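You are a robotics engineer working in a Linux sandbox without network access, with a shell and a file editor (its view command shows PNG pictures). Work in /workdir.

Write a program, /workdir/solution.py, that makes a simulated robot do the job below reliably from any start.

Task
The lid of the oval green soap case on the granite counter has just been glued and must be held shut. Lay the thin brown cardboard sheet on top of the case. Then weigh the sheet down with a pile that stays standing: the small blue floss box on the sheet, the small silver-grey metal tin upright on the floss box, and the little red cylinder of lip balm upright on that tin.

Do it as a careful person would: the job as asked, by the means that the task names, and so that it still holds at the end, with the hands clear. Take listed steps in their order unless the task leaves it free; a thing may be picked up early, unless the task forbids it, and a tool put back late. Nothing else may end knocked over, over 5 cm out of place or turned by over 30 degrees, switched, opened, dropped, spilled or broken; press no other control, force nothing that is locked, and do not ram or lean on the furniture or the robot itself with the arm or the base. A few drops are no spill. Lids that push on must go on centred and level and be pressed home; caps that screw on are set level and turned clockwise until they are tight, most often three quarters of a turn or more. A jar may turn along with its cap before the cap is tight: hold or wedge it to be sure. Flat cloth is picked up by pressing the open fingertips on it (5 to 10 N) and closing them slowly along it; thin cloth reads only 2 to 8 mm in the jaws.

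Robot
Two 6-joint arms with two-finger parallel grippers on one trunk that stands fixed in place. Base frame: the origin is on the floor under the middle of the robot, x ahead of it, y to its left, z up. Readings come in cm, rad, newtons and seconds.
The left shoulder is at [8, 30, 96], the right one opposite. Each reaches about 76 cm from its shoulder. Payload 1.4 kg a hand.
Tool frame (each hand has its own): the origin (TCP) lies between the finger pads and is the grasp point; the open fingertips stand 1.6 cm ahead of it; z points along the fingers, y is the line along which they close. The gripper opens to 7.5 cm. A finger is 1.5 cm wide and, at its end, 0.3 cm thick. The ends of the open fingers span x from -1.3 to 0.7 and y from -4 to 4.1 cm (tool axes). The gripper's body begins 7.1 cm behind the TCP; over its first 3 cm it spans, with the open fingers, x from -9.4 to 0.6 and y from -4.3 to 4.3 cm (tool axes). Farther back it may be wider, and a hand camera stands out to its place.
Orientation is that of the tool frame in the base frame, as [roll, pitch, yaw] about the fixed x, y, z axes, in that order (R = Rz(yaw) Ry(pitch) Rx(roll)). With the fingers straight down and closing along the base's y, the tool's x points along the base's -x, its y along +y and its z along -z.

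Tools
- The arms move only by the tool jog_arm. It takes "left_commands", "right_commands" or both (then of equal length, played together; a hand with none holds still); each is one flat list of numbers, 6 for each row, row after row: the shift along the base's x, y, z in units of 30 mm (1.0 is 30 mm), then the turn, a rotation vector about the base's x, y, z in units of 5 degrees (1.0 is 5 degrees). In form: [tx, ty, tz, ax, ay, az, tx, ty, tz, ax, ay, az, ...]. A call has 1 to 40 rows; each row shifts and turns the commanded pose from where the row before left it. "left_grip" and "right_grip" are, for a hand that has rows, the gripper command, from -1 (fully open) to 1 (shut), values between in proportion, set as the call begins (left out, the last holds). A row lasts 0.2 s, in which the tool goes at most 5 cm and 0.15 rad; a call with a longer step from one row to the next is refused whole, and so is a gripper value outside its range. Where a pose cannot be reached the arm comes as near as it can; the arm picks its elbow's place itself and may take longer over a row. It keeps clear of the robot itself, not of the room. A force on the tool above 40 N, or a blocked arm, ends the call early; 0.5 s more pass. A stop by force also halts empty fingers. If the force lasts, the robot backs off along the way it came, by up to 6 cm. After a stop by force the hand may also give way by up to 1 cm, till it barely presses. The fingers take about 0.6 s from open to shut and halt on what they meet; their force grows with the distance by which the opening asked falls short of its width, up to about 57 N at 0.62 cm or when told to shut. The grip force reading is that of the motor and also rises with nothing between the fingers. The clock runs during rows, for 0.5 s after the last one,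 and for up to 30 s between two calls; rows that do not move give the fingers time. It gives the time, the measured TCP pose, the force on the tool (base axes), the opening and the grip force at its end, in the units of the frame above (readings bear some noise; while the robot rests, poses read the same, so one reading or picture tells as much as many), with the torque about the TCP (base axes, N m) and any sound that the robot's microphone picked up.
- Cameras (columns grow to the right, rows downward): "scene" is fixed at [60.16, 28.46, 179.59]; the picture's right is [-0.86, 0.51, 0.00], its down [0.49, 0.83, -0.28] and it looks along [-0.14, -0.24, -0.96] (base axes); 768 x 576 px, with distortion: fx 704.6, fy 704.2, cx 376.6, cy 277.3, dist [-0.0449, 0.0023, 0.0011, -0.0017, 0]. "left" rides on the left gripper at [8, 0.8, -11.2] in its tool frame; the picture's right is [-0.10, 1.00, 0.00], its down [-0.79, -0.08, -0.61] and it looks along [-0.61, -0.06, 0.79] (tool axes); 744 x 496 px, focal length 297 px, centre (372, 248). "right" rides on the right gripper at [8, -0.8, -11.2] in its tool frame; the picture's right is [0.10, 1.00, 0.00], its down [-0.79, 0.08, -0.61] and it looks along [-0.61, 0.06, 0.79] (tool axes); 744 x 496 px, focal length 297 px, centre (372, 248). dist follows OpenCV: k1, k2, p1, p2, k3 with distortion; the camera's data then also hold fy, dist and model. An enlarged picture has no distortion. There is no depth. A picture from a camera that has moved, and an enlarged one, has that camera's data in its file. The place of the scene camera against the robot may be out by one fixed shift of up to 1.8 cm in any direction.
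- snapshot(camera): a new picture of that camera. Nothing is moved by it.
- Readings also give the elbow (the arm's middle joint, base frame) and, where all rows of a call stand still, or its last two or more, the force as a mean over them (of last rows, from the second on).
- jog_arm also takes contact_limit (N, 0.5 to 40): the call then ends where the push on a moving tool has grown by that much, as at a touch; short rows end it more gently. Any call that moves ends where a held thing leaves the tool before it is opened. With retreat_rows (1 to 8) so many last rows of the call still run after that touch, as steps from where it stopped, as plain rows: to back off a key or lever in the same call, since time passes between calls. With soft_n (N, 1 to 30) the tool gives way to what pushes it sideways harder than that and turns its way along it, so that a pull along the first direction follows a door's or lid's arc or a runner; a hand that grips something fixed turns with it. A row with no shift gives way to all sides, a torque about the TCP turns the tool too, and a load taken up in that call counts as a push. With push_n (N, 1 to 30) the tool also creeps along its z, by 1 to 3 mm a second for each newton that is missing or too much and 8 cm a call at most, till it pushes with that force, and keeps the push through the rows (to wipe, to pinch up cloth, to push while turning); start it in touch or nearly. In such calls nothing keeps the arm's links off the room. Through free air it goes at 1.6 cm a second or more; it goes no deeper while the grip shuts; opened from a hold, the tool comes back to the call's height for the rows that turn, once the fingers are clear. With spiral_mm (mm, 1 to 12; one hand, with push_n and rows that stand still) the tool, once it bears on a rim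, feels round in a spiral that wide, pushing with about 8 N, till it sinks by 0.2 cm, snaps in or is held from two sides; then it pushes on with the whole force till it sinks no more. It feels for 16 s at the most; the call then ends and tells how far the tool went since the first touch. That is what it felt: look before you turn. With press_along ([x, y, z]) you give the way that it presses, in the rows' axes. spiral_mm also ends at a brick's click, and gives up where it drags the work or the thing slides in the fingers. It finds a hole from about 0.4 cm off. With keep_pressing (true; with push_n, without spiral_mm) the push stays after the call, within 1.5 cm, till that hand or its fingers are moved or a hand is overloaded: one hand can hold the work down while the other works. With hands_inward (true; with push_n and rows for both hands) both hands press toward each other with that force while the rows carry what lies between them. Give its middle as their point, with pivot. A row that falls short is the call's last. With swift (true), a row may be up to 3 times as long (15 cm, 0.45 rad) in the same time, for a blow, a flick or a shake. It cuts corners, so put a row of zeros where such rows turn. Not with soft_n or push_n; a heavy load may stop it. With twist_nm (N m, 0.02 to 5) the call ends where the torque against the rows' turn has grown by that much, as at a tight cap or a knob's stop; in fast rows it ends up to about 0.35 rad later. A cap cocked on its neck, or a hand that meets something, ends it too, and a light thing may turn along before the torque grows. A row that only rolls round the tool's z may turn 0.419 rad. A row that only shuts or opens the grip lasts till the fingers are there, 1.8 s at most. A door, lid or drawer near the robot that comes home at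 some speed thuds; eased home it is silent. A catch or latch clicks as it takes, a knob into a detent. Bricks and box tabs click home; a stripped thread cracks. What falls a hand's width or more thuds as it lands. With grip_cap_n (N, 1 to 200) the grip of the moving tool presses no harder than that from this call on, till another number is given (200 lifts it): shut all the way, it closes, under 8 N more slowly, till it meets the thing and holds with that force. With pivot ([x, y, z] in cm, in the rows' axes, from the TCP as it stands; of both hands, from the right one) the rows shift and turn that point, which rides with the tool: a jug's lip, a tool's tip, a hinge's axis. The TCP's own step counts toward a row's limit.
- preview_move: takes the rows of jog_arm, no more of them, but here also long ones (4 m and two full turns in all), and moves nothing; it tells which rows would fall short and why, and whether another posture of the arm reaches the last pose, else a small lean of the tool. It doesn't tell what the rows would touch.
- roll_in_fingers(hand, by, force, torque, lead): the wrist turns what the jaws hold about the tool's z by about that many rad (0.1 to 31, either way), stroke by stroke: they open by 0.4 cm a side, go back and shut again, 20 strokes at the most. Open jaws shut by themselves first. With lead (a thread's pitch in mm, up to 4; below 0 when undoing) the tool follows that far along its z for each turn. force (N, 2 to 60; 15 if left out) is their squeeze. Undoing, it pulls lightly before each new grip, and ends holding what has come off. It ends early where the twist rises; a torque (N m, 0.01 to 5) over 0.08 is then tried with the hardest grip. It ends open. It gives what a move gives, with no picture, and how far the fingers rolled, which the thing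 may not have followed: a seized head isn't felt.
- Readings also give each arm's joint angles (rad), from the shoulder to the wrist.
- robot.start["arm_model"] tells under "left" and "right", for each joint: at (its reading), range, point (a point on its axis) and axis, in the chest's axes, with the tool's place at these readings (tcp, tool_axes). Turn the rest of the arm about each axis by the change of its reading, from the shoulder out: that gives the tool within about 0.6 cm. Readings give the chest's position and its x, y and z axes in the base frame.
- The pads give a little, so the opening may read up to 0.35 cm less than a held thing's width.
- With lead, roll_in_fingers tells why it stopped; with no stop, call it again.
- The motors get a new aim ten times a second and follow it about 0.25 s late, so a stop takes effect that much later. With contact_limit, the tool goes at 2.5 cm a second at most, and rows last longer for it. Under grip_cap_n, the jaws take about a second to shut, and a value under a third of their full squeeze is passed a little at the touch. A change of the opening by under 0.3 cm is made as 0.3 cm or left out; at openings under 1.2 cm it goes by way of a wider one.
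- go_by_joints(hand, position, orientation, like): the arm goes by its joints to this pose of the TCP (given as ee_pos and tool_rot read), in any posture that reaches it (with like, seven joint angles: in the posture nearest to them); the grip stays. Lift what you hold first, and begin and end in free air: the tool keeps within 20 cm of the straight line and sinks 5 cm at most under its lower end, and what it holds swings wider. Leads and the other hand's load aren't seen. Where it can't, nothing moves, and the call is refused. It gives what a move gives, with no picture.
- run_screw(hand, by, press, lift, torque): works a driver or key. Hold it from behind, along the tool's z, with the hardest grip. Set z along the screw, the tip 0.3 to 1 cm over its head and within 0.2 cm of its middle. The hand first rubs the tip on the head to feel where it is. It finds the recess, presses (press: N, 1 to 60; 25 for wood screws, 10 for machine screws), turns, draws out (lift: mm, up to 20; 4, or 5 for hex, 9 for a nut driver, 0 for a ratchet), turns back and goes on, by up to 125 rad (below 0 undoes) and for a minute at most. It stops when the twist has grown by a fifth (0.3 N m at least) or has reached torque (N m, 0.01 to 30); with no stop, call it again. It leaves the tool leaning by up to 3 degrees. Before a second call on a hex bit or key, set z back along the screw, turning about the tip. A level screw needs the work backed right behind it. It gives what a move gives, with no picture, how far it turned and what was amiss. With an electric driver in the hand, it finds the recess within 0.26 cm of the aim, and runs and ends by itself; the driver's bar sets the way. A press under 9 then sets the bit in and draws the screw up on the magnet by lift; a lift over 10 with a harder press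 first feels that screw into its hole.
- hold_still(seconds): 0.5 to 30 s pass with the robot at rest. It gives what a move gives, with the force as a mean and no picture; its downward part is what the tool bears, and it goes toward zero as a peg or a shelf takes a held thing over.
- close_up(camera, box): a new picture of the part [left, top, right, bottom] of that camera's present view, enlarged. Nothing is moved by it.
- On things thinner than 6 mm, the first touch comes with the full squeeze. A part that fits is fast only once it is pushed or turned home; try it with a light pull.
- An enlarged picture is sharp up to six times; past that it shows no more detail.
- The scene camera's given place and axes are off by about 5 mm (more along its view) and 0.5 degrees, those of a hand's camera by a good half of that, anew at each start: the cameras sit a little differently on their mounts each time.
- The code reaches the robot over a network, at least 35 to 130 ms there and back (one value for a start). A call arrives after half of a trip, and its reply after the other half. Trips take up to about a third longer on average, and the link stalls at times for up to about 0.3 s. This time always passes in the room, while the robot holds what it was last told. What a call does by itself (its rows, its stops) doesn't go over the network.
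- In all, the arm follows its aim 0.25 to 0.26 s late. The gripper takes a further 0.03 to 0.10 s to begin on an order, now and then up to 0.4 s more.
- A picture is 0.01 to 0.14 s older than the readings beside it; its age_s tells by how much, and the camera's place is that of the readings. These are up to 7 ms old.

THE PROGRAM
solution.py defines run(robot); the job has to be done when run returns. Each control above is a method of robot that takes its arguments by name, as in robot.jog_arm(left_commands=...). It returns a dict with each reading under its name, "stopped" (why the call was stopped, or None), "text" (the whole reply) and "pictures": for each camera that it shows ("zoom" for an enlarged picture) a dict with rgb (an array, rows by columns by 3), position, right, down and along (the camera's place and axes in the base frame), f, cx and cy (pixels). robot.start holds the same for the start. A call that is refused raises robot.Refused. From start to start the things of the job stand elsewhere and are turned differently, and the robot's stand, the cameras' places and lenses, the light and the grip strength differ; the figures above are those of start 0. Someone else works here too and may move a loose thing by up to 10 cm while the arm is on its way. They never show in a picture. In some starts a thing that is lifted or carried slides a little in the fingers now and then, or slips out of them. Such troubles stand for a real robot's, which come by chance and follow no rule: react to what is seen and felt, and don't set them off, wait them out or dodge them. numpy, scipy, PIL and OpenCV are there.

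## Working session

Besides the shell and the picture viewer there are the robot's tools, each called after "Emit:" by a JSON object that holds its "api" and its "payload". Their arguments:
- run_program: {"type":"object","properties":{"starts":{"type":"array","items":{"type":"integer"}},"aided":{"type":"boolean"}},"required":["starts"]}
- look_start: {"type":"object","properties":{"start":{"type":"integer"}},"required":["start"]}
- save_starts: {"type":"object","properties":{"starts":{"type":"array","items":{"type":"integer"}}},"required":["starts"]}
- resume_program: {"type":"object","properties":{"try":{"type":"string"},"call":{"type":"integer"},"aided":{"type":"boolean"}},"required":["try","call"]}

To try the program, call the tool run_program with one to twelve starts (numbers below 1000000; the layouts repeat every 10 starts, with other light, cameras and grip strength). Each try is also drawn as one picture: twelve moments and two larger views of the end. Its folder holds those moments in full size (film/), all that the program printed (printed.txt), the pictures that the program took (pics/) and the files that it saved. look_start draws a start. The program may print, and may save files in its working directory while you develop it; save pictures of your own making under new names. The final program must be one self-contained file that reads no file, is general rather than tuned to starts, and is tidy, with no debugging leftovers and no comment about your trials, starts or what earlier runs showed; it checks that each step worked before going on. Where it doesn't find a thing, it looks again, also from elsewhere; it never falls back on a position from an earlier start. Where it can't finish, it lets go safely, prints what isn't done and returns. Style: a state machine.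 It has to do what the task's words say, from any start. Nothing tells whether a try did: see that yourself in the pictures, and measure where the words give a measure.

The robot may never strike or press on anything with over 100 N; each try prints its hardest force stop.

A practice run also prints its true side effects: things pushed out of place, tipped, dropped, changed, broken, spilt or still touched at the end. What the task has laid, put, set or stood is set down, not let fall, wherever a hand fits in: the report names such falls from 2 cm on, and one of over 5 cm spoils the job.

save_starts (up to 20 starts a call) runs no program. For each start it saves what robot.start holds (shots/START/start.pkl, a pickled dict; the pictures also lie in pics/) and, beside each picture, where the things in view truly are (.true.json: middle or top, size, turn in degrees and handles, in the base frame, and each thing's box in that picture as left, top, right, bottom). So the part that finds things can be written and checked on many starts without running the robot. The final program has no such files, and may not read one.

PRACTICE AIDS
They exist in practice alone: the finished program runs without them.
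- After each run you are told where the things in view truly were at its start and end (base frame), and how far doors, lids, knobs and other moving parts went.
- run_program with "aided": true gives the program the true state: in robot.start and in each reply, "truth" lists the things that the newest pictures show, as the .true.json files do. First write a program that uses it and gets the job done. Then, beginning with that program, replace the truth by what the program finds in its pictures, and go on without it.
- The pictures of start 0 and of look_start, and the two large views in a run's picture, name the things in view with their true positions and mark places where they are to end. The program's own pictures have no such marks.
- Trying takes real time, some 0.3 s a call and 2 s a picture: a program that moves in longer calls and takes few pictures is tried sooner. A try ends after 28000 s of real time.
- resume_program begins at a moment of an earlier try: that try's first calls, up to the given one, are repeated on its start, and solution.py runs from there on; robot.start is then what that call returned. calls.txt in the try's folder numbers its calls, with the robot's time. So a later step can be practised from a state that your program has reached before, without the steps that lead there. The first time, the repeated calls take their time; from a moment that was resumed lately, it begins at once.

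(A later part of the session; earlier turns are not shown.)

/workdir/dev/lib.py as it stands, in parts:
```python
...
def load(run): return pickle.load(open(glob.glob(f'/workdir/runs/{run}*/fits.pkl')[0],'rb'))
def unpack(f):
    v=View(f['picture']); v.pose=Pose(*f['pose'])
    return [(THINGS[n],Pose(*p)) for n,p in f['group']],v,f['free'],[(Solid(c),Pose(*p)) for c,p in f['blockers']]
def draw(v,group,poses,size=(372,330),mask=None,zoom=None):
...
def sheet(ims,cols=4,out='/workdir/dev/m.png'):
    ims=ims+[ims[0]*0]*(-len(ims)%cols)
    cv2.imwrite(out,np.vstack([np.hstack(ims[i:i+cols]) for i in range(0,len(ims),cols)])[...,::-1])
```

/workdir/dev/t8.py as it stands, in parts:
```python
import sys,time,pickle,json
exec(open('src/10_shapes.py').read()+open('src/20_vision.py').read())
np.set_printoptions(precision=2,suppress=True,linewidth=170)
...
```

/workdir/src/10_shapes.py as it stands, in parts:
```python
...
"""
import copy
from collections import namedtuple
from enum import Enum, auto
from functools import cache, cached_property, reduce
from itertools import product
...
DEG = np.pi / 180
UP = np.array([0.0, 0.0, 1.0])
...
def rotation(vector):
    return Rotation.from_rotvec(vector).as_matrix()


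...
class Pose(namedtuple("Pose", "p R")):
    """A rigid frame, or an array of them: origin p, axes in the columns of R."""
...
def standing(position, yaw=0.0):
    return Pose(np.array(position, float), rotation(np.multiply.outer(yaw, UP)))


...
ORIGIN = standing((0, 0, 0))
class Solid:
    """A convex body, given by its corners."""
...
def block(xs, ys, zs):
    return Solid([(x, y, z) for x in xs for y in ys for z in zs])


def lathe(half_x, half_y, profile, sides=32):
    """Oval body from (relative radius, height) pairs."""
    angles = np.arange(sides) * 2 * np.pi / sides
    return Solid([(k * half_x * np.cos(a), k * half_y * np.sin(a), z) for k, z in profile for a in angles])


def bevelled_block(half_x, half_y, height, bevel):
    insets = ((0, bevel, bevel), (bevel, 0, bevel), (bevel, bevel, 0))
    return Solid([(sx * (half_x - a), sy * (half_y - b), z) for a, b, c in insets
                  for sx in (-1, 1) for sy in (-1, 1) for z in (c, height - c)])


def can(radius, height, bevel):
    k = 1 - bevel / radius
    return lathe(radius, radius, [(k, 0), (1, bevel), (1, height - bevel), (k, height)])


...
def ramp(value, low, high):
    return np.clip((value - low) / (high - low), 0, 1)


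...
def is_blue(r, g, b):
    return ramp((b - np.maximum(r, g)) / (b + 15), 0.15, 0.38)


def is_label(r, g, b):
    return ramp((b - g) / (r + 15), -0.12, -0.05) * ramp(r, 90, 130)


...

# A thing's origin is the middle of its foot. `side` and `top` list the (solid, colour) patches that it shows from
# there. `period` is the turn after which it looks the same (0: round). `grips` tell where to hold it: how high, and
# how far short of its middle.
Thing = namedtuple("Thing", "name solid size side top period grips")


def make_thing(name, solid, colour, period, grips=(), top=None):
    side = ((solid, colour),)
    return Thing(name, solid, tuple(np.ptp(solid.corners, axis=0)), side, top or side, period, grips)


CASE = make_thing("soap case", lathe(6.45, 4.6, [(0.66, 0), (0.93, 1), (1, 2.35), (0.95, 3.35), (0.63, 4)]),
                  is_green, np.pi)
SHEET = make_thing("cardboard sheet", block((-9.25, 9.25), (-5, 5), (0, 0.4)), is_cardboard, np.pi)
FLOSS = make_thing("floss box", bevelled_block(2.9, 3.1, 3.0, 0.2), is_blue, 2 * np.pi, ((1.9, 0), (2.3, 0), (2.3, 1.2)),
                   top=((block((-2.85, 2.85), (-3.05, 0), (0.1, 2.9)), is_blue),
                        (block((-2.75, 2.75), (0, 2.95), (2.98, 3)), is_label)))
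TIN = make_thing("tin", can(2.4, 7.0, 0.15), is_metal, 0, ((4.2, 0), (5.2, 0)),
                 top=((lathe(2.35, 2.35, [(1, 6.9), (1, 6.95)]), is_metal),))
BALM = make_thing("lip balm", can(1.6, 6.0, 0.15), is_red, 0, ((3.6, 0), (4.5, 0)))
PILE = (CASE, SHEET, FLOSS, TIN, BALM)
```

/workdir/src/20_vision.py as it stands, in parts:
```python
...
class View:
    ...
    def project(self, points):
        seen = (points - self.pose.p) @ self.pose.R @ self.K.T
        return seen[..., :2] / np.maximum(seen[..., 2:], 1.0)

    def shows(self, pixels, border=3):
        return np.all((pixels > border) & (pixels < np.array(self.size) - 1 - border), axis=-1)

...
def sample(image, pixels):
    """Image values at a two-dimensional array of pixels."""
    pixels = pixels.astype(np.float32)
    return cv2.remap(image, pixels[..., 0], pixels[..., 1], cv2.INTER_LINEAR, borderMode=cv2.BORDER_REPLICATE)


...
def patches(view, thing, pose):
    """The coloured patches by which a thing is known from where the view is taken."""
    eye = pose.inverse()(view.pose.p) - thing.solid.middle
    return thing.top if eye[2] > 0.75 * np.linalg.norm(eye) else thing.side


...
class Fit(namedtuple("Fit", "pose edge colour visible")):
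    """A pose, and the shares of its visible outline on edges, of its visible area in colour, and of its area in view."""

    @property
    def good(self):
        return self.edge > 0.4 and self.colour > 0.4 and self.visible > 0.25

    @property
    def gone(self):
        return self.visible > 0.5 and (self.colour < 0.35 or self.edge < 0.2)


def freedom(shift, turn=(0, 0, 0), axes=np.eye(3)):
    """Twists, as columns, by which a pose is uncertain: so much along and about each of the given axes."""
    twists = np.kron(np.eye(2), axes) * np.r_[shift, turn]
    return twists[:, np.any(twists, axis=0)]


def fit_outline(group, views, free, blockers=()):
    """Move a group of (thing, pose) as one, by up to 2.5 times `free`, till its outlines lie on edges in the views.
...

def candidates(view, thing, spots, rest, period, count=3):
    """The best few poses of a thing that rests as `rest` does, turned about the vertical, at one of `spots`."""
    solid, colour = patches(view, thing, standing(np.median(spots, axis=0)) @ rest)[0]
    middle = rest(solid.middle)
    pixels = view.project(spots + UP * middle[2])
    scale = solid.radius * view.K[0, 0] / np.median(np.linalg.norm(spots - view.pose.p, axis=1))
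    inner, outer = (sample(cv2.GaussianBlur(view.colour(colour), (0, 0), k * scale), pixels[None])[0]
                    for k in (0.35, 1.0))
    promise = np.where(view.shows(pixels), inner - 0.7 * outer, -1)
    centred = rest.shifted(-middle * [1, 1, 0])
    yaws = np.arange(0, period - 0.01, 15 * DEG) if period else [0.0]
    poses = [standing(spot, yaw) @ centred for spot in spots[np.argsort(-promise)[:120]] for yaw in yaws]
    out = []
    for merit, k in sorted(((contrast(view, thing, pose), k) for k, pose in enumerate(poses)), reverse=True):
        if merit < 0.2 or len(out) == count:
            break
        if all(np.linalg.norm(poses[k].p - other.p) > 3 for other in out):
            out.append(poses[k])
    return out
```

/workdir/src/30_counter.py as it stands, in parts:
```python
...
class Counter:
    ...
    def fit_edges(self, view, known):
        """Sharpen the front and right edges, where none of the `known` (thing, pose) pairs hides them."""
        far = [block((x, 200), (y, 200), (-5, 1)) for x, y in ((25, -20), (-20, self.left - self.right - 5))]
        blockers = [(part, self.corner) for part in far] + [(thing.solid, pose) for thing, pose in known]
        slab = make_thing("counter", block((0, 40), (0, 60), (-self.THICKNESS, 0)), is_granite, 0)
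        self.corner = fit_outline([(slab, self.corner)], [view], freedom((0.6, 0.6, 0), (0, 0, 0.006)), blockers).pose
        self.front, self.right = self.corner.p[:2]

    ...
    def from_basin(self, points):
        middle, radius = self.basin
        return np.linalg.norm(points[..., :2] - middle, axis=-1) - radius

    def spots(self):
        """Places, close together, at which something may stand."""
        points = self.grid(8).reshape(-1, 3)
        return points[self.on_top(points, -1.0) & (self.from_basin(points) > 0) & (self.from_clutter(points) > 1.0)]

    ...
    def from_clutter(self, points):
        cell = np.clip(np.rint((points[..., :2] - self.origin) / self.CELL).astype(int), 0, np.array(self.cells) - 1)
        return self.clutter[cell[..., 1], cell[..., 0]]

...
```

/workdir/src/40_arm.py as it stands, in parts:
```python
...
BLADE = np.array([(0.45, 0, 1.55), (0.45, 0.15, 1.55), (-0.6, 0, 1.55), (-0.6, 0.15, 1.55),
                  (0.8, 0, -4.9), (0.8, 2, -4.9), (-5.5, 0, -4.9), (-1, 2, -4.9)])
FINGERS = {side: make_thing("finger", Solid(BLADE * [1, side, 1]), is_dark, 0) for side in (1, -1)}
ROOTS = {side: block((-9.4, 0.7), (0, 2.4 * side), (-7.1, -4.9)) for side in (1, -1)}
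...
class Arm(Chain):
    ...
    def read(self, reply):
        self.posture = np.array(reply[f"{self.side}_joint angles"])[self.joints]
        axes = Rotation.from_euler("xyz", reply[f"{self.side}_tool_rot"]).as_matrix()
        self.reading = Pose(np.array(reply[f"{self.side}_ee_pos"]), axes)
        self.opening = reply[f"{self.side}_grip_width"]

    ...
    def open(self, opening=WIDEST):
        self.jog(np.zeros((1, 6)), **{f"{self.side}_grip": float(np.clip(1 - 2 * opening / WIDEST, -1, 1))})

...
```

View /workdir/dev/m.png

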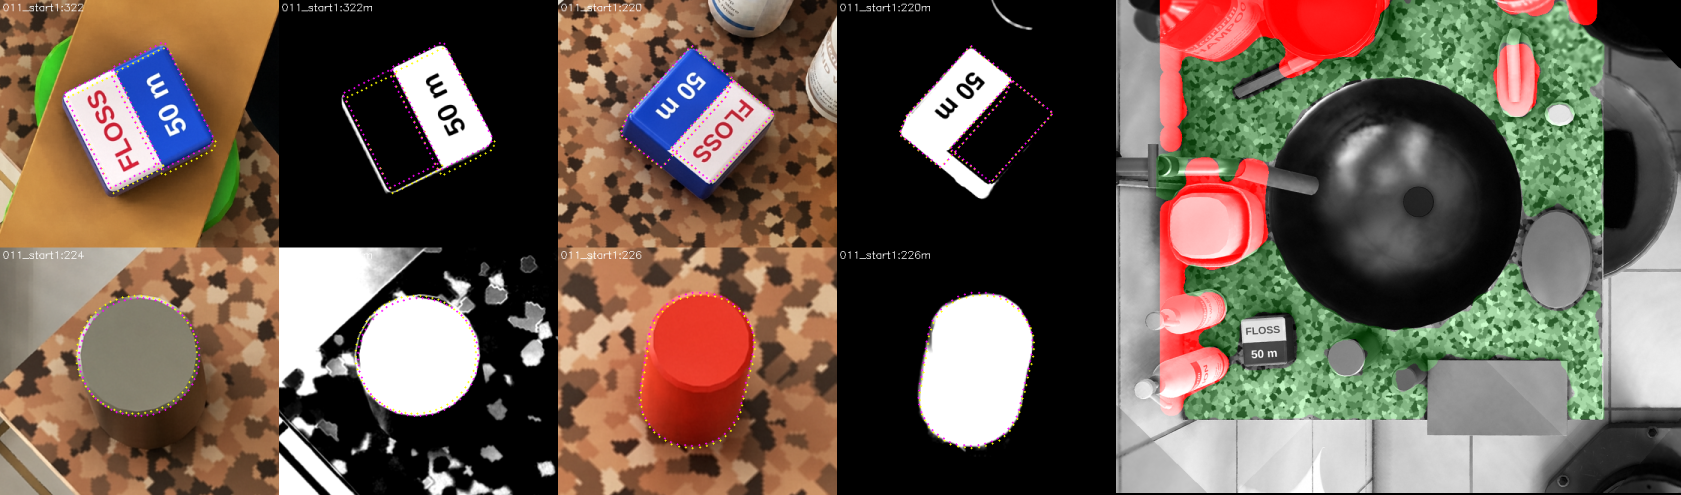

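```bash
cd /workdir && python3 - <<'E'
exec(open('/workdir/dev/lib.py').read())
ims=[]
F=load('011_start1')+load('011_start8')
for name in ('tin','lip balm'):
    c=[(np.linalg.norm(f['pose'][0]-f['group'][0][1][0]),k) for k,f in enumerate(F) if f['kind']=='hand' and f['group'][0][0]==name and f['fit'][3]>.8 and f['fit'][2]>.5]
    c.sort(); print(len(c))
    for d,k in (c[0],c[len(c)//3],c[len(c)//2],c[-2]):
        g,v,free,bl=unpack(F[k]); ims.append(draw(v,g,[],size=(280,300)))
sheet(ims)
E
```

```text
15
4
```

View /workdir/dev/m.png

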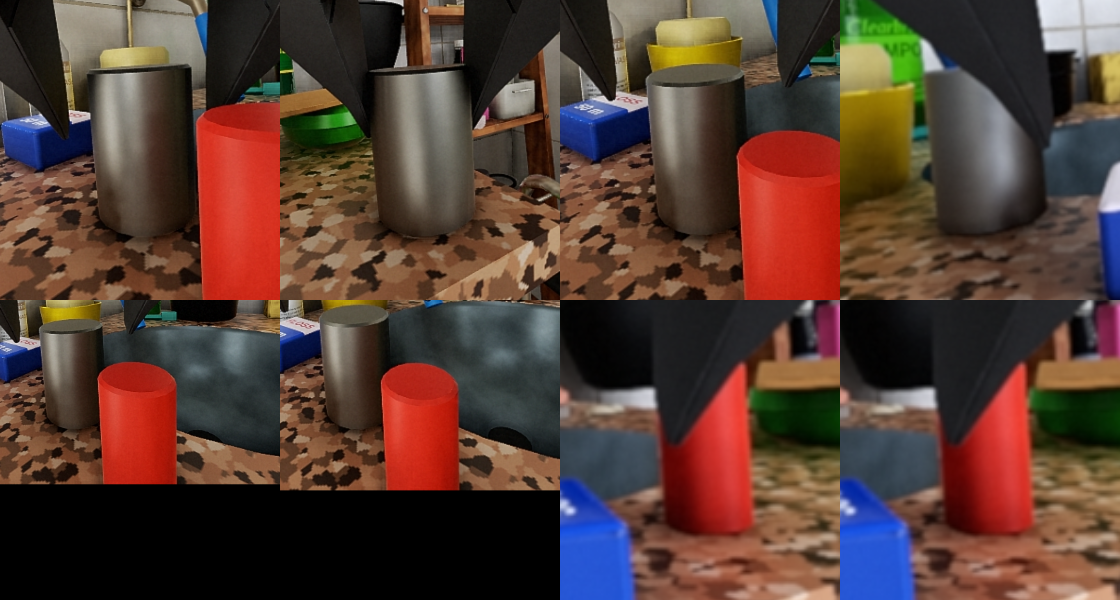

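```bash
cd /workdir && cp -r src dev/src_ctx3 && python3 - <<'E'
import re
def sub(path, old, new, count=1):
    s=open(path).read(); assert s.count(old)>=1, (path, old); open(path,'w').write(s.replace(old,new,count))

# ---- shapes
p='src/10_shapes.py'
sub(p,'import copy\nfrom collections import namedtuple\n','import copy\nfrom collections import namedtuple\nfrom contextlib import suppress\n')
sub(p,'''def is_label(r, g, b):
    return ramp((b - g) / (r + 15), -0.12, -0.05) * ramp(r, 90, 130)
''','''def is_blue_or_label(r, g, b):
    return np.maximum(is_blue(r, g, b), ramp((b - g) / (r + 15), -0.12, -0.05) * ramp(r, 90, 130))
''')
s=open(p).read(); s=s[:s.index("# A thing's origin is the middle")]
s+='''# A thing's origin is the middle of its foot. `side` and `top` list the (solid, colour) patches that it shows from
# there. `rests` are the ways in which it can lie, upright first, each with the turn after which it looks the same
# (0: round). `grips` tell where to hold it: how high, and how far short of its middle.
Thing = namedtuple("Thing", "name solid size side top rests grips")


def make_thing(name, solid, colour, period, grips=(), top=None, topples=()):
    side, rests = ((solid, colour),), [(ORIGIN, period)]
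    for axis in topples:
        rests.append((lying(solid, rotation(np.multiply(axis, np.pi / 2))), np.pi))
    return Thing(name, solid, tuple(np.ptp(solid.corners, axis=0)), side, top or side, lambda: rests, grips)


FLOSS_BOX = bevelled_block(2.9, 3.1, 3.0, 0.2)
CASE = make_thing("soap case", lathe(6.45, 4.6, [(0.66, 0), (0.93, 1), (1, 2.35), (0.95, 3.35), (0.63, 4)]),
                  is_green, np.pi)
SHEET = make_thing("cardboard sheet", block((-9.25, 9.25), (-5, 5), (0, 0.4)), is_cardboard, np.pi)
FLOSS = make_thing("floss box", FLOSS_BOX, is_blue, np.pi, ((1.9, 0), (2.3, 0), (2.3, 1.2)),
                   top=((FLOSS_BOX, is_blue), (FLOSS_BOX, is_blue_or_label)), topples=((1, 0, 0), (0, 1, 0)))
TIN = make_thing("tin", can(2.4, 7.0, 0.15), is_metal, 0, ((4.2, 0), (5.2, 0)),
                 top=((lathe(2.4, 2.4, [(1, 6.85), (0.94, 7)]), is_metal),), topples=((0, 1, 0),))
BALM = make_thing("lip balm", can(1.6, 6.0, 0.15), is_red, 0, ((3.6, 0), (4.5, 0)), topples=((0, 1, 0),))
PILE = (CASE, SHEET, FLOSS, TIN, BALM)

'''
s=s.replace('''# A thing's origin is the middle of its foot. `side` and `top` list the (solid, colour) patches that it shows from
# there. `rests` are the ways in which it can lie, upright first, each with the turn after which it looks the same
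# (0: round). `grips` tell where to hold it: how high, and how far short of its middle.
Thing = namedtuple("Thing", "name solid size side top rests grips")


def make_thing(name, solid, colour, period, grips=(), top=None, topples=()):
    side, rests = ((solid, colour),), [(ORIGIN, period)]
    for axis in topples:
        rests.append((lying(solid, rotation(np.multiply(axis, np.pi / 2))), np.pi))
    return Thing(name, solid, tuple(np.ptp(solid.corners, axis=0)), side, top or side, lambda: rests, grips)
''','''class Thing:
    """Something that is known by its shape and colour. Its origin is the middle of its foot.

    `top` lists the (solid, colour) patches that it shows from above, `topples` the axes about which it can fall
    over, and `grips` where to hold it: how high, and how far short of its middle.
    """

    def __init__(self, name, solid, colour, top=None, round=False, topples=(), grips=()):
        self.name, self.solid, self.round, self.grips = name, solid, round, grips
        self.size = np.ptp(solid.corners, axis=0)
        self.side = ((solid, colour),)
        self.top = top or self.side
        self.rests = [ORIGIN] + [self.resting(rotation(np.multiply(axis, np.pi / 2))) for axis in topples]

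    def resting(self, axes):
        """The pose in which the thing, turned like that, touches the level zero with its middle over the origin."""
        return Pose(-np.r_[axes[:2] @ self.solid.middle, (self.solid.corners @ axes[2]).min()], axes)

    def shows_yaw(self, pose):
        return not self.round or pose.tilt > 1
''')
s=s[:s.index('FLOSS_BOX = ')]+'''FLOSS_BOX = bevelled_block(2.9, 3.1, 3.0, 0.2)
CASE = Thing("soap case", lathe(6.45, 4.6, [(0.66, 0), (0.93, 1), (1, 2.35), (0.95, 3.35), (0.63, 4)]), is_green)
SHEET = Thing("cardboard sheet", block((-9.25, 9.25), (-5, 5), (0, 0.4)), is_cardboard)
FLOSS = Thing("floss box", FLOSS_BOX, is_blue, top=((FLOSS_BOX, is_blue), (FLOSS_BOX, is_blue_or_label)),
              topples=((1, 0, 0), (0, 1, 0)), grips=((1.9, 0), (2.3, 0), (2.3, 1.2)))
TIN = Thing("tin", can(2.4, 7.0, 0.15), is_metal, top=((lathe(2.4, 2.4, [(1, 6.85), (0.94, 7)]), is_metal),),
            round=True, topples=((0, 1, 0),), grips=((4.2, 0), (5.2, 0)))
BALM = Thing("lip balm", can(1.6, 6.0, 0.15), is_red, round=True, topples=((0, 1, 0),), grips=((3.6, 0), (4.5, 0)))
PILE = (CASE, SHEET, FLOSS, TIN, BALM)

'''
open(p,'w').write(s)
sub('src/30_counter.py','make_thing("counter", block((0, 40), (0, 60), (-self.THICKNESS, 0)), is_granite, 0)','Thing("counter", block((0, 40), (0, 60), (-self.THICKNESS, 0)), is_granite)')
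sub('src/30_counter.py',''' & (self.from_basin(points) > 0) & (self.from_clutter(points) > 1.0)]''',''' & (self.from_basin(points) > 0)]''')
sub('src/40_arm.py','make_thing("finger", Solid(BLADE * [1, side, 1]), is_dark, 0)','Thing("finger", Solid(BLADE * [1, side, 1]), is_dark)')

# ---- vision
p='src/20_vision.py'
s=open(p).read(); s=s[:s.index('def candidates(')]
s+='''def candidates(view, thing, spots, rest, count=3):
    """The best few poses of a thing that rests as `rest` does, turned about the vertical, at one of `spots`."""
    solid, colour = patches(view, thing, standing(np.median(spots, axis=0)) @ rest)[0]
    pixels = view.project(spots + UP * rest(solid.middle)[2])
    scale = solid.radius * view.K[0, 0] / np.median(np.linalg.norm(spots - view.pose.p, axis=1))
    inner, outer = (sample(cv2.GaussianBlur(view.colour(colour), (0, 0), k * scale), pixels[None])[0]
                    for k in (0.35, 1.0))
    promise = np.where(view.shows(pixels), inner - 0.7 * outer, -1)
    yaws = np.arange(0, 180, 15) * DEG if thing.shows_yaw(rest) else [0.0]
    poses = [standing(spot, yaw) @ rest for spot in spots[np.argsort(-promise)[:120]] for yaw in yaws]
    out = []
    for merit, k in sorted(((contrast(view, thing, pose), k) for k, pose in enumerate(poses)), reverse=True):
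        if merit < 0.2 or len(out) == count:
            break
        if all(np.linalg.norm(poses[k].p - other.p) > 3 for other in out):
            out.append(poses[k])
    return out


def best_fit(thing, guesses, view, free, blockers):
    return max((fit_outline([(thing, guess)], [view], free, blockers) for guess in guesses), key=lambda fit: fit.merit)


def fit_resting(view, thing, pose, blockers, spread=0.5, rise=0.0):
    """Fit a thing that rests on something level at about `pose`."""
    free = freedom((spread, spread, rise), (0, 0, 0.2 * spread * thing.shows_yaw(pose)))
    guesses = [pose, pose @ standing((0, 0, 0), np.pi / 2)] if thing is FLOSS and pose.tilt < 1 else [pose]
    fit = best_fit(thing, guesses, view, free, blockers)
    return fit


def search(view, thing, spots, blockers):
    """Fits of a thing in all the ways in which it may rest on one of `spots`, the likeliest first."""
    fits = [fit_resting(view, thing, guess, blockers)
            for rest in thing.rests for guess in candidates(view, thing, spots, rest)]
    return sorted(fits, key=lambda fit: -fit.merit - contrast(view, thing, fit.pose))

'''
s=s.replace('''    fit = best_fit(thing, guesses, view, free, blockers)
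    return fit
''','''    return best_fit(thing, guesses, view, free, blockers)
''')
s=s.replace('''    @property
    def good(self):''','''    @property
    def merit(self):
        return (self.edge + 0.5 * self.colour) * min(1, self.visible / 0.4)

    @property
    def good(self):''')
open(p,'w').write(s)
E
cat dev/t8.py; python3 - <<'E'
import json
print(json.load(open('/workdir/shots/3/pics/000_scene.true.json')) if 0 else '')
import glob; f=glob.glob('/workdir/shots/3/pics/*scene*.true.json')[0]; t=json.load(open(f)); print(str(t)[:900])
E
```

```text
import sys,time,pickle,json
exec(open('src/10_shapes.py').read()+open('src/20_vision.py').read())
np.set_printoptions(precision=2,suppress=True,linewidth=170)
N={'soap case':'soap box','tin':'small tin'}
for s in map(int,sys.argv[1:]):
    d=pickle.load(open(f'shots/{s}/start.pkl','rb')); T={t['name']:t for t in json.load(open(f'shots/{s}/pics/000_scene.true.json'))['things']}
    v=View(d['pictures']['scene']); S=T['cardboard sheet']['centre']
    spots=np.array([(x,y,86) for x in np.arange(S[0]-5,S[0]+30,.7) for y in np.arange(S[1]-15,S[1]+42,.7)])
    line=f'{s}:'; t0=time.time(); e0=None
    for th in PILE:
        t=T[N.get(th.name,th.name)]; res=[]
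        for c in candidates(v,th,spots,standing([0,0,0]),th.period):
            f=fit_outline([(th,c)],[v],freedom((.5,.5,0),(0,0,.1*(th.period>0)))); res.append((contrast(v,th,f.pose),f))
        res.sort(key=lambda r:-r[0]-r[1].edge)
        if not res: line+='| NONE'; continue
        m,f=res[0]; e=f.pose.p[:2]-t['centre'][:2]
        if e0 is None: e0=e
        line+=f" | {e-e0 if th is not CASE else e} {(np.degrees(heading(f.pose.R[:,0]))-t['yaw']+90)%180-90 if th.period else 0:.0f} m{m:.2f} e{f.edge:.2f}"+(f" ({res[1][0]:.1f},{res[1][1].edge:.1f})" if len(res)>1 else '')
    p=line.replace('0.','.').split('|'); print(p[0],p[3],'|',p[4],round(time.time()-t0,1))

{'time_s': 0.0, 'things': [{'name': 'cardboard sheet', 'centre': [45.5, 8.2, 86.2], 'size': [18.5, 10.0, 0.4], 'yaw': -90.0, 'tilt': 0, 'foot_top_z': [86.0, 86.4], 'box': [317, 210, 374, 313]}, {'name': 'soap box', 'centre': [66.1, -0.1, 88.0], 'size': [12.9, 9.2, 4.0], 'yaw': 157.0, 'tilt': 0, 'foot_top_z': [86.0, 90.0], 'box': [192, 186, 263, 241]}, {'name': 'floss box', 'centre': [45.7, 36.5, 87.5], 'size': [5.8, 6.2, 3.0], 'yaw': 131.0, 'tilt': 0, 'foot_top_z': [86.0, 89.0], 'box': [320, 408, 369, 448]}, {'name': 'small tin', 'centre': [56.6, 35.6, 89.5], 'size': [4.8, 4.8, 7.0], 'yaw': 64.0, 'tilt': 0, 'foot_top_z': [86.0, 93.0], 'box': [262, 405, 295, 434]}, {'name': 'lip balm', 'centre': [49.0, 19.1, 89.0], 'size': [3.2, 3.2, 6.0], 'yaw': -90.0, 'tilt': 0, 'foot_top_z': [86.0, 92.0], 'box': [315, 310, 335, 332]}, {'name': 'body lotion bottle', 'centre': [50.0, 46.0, 93.3], 'size':
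```

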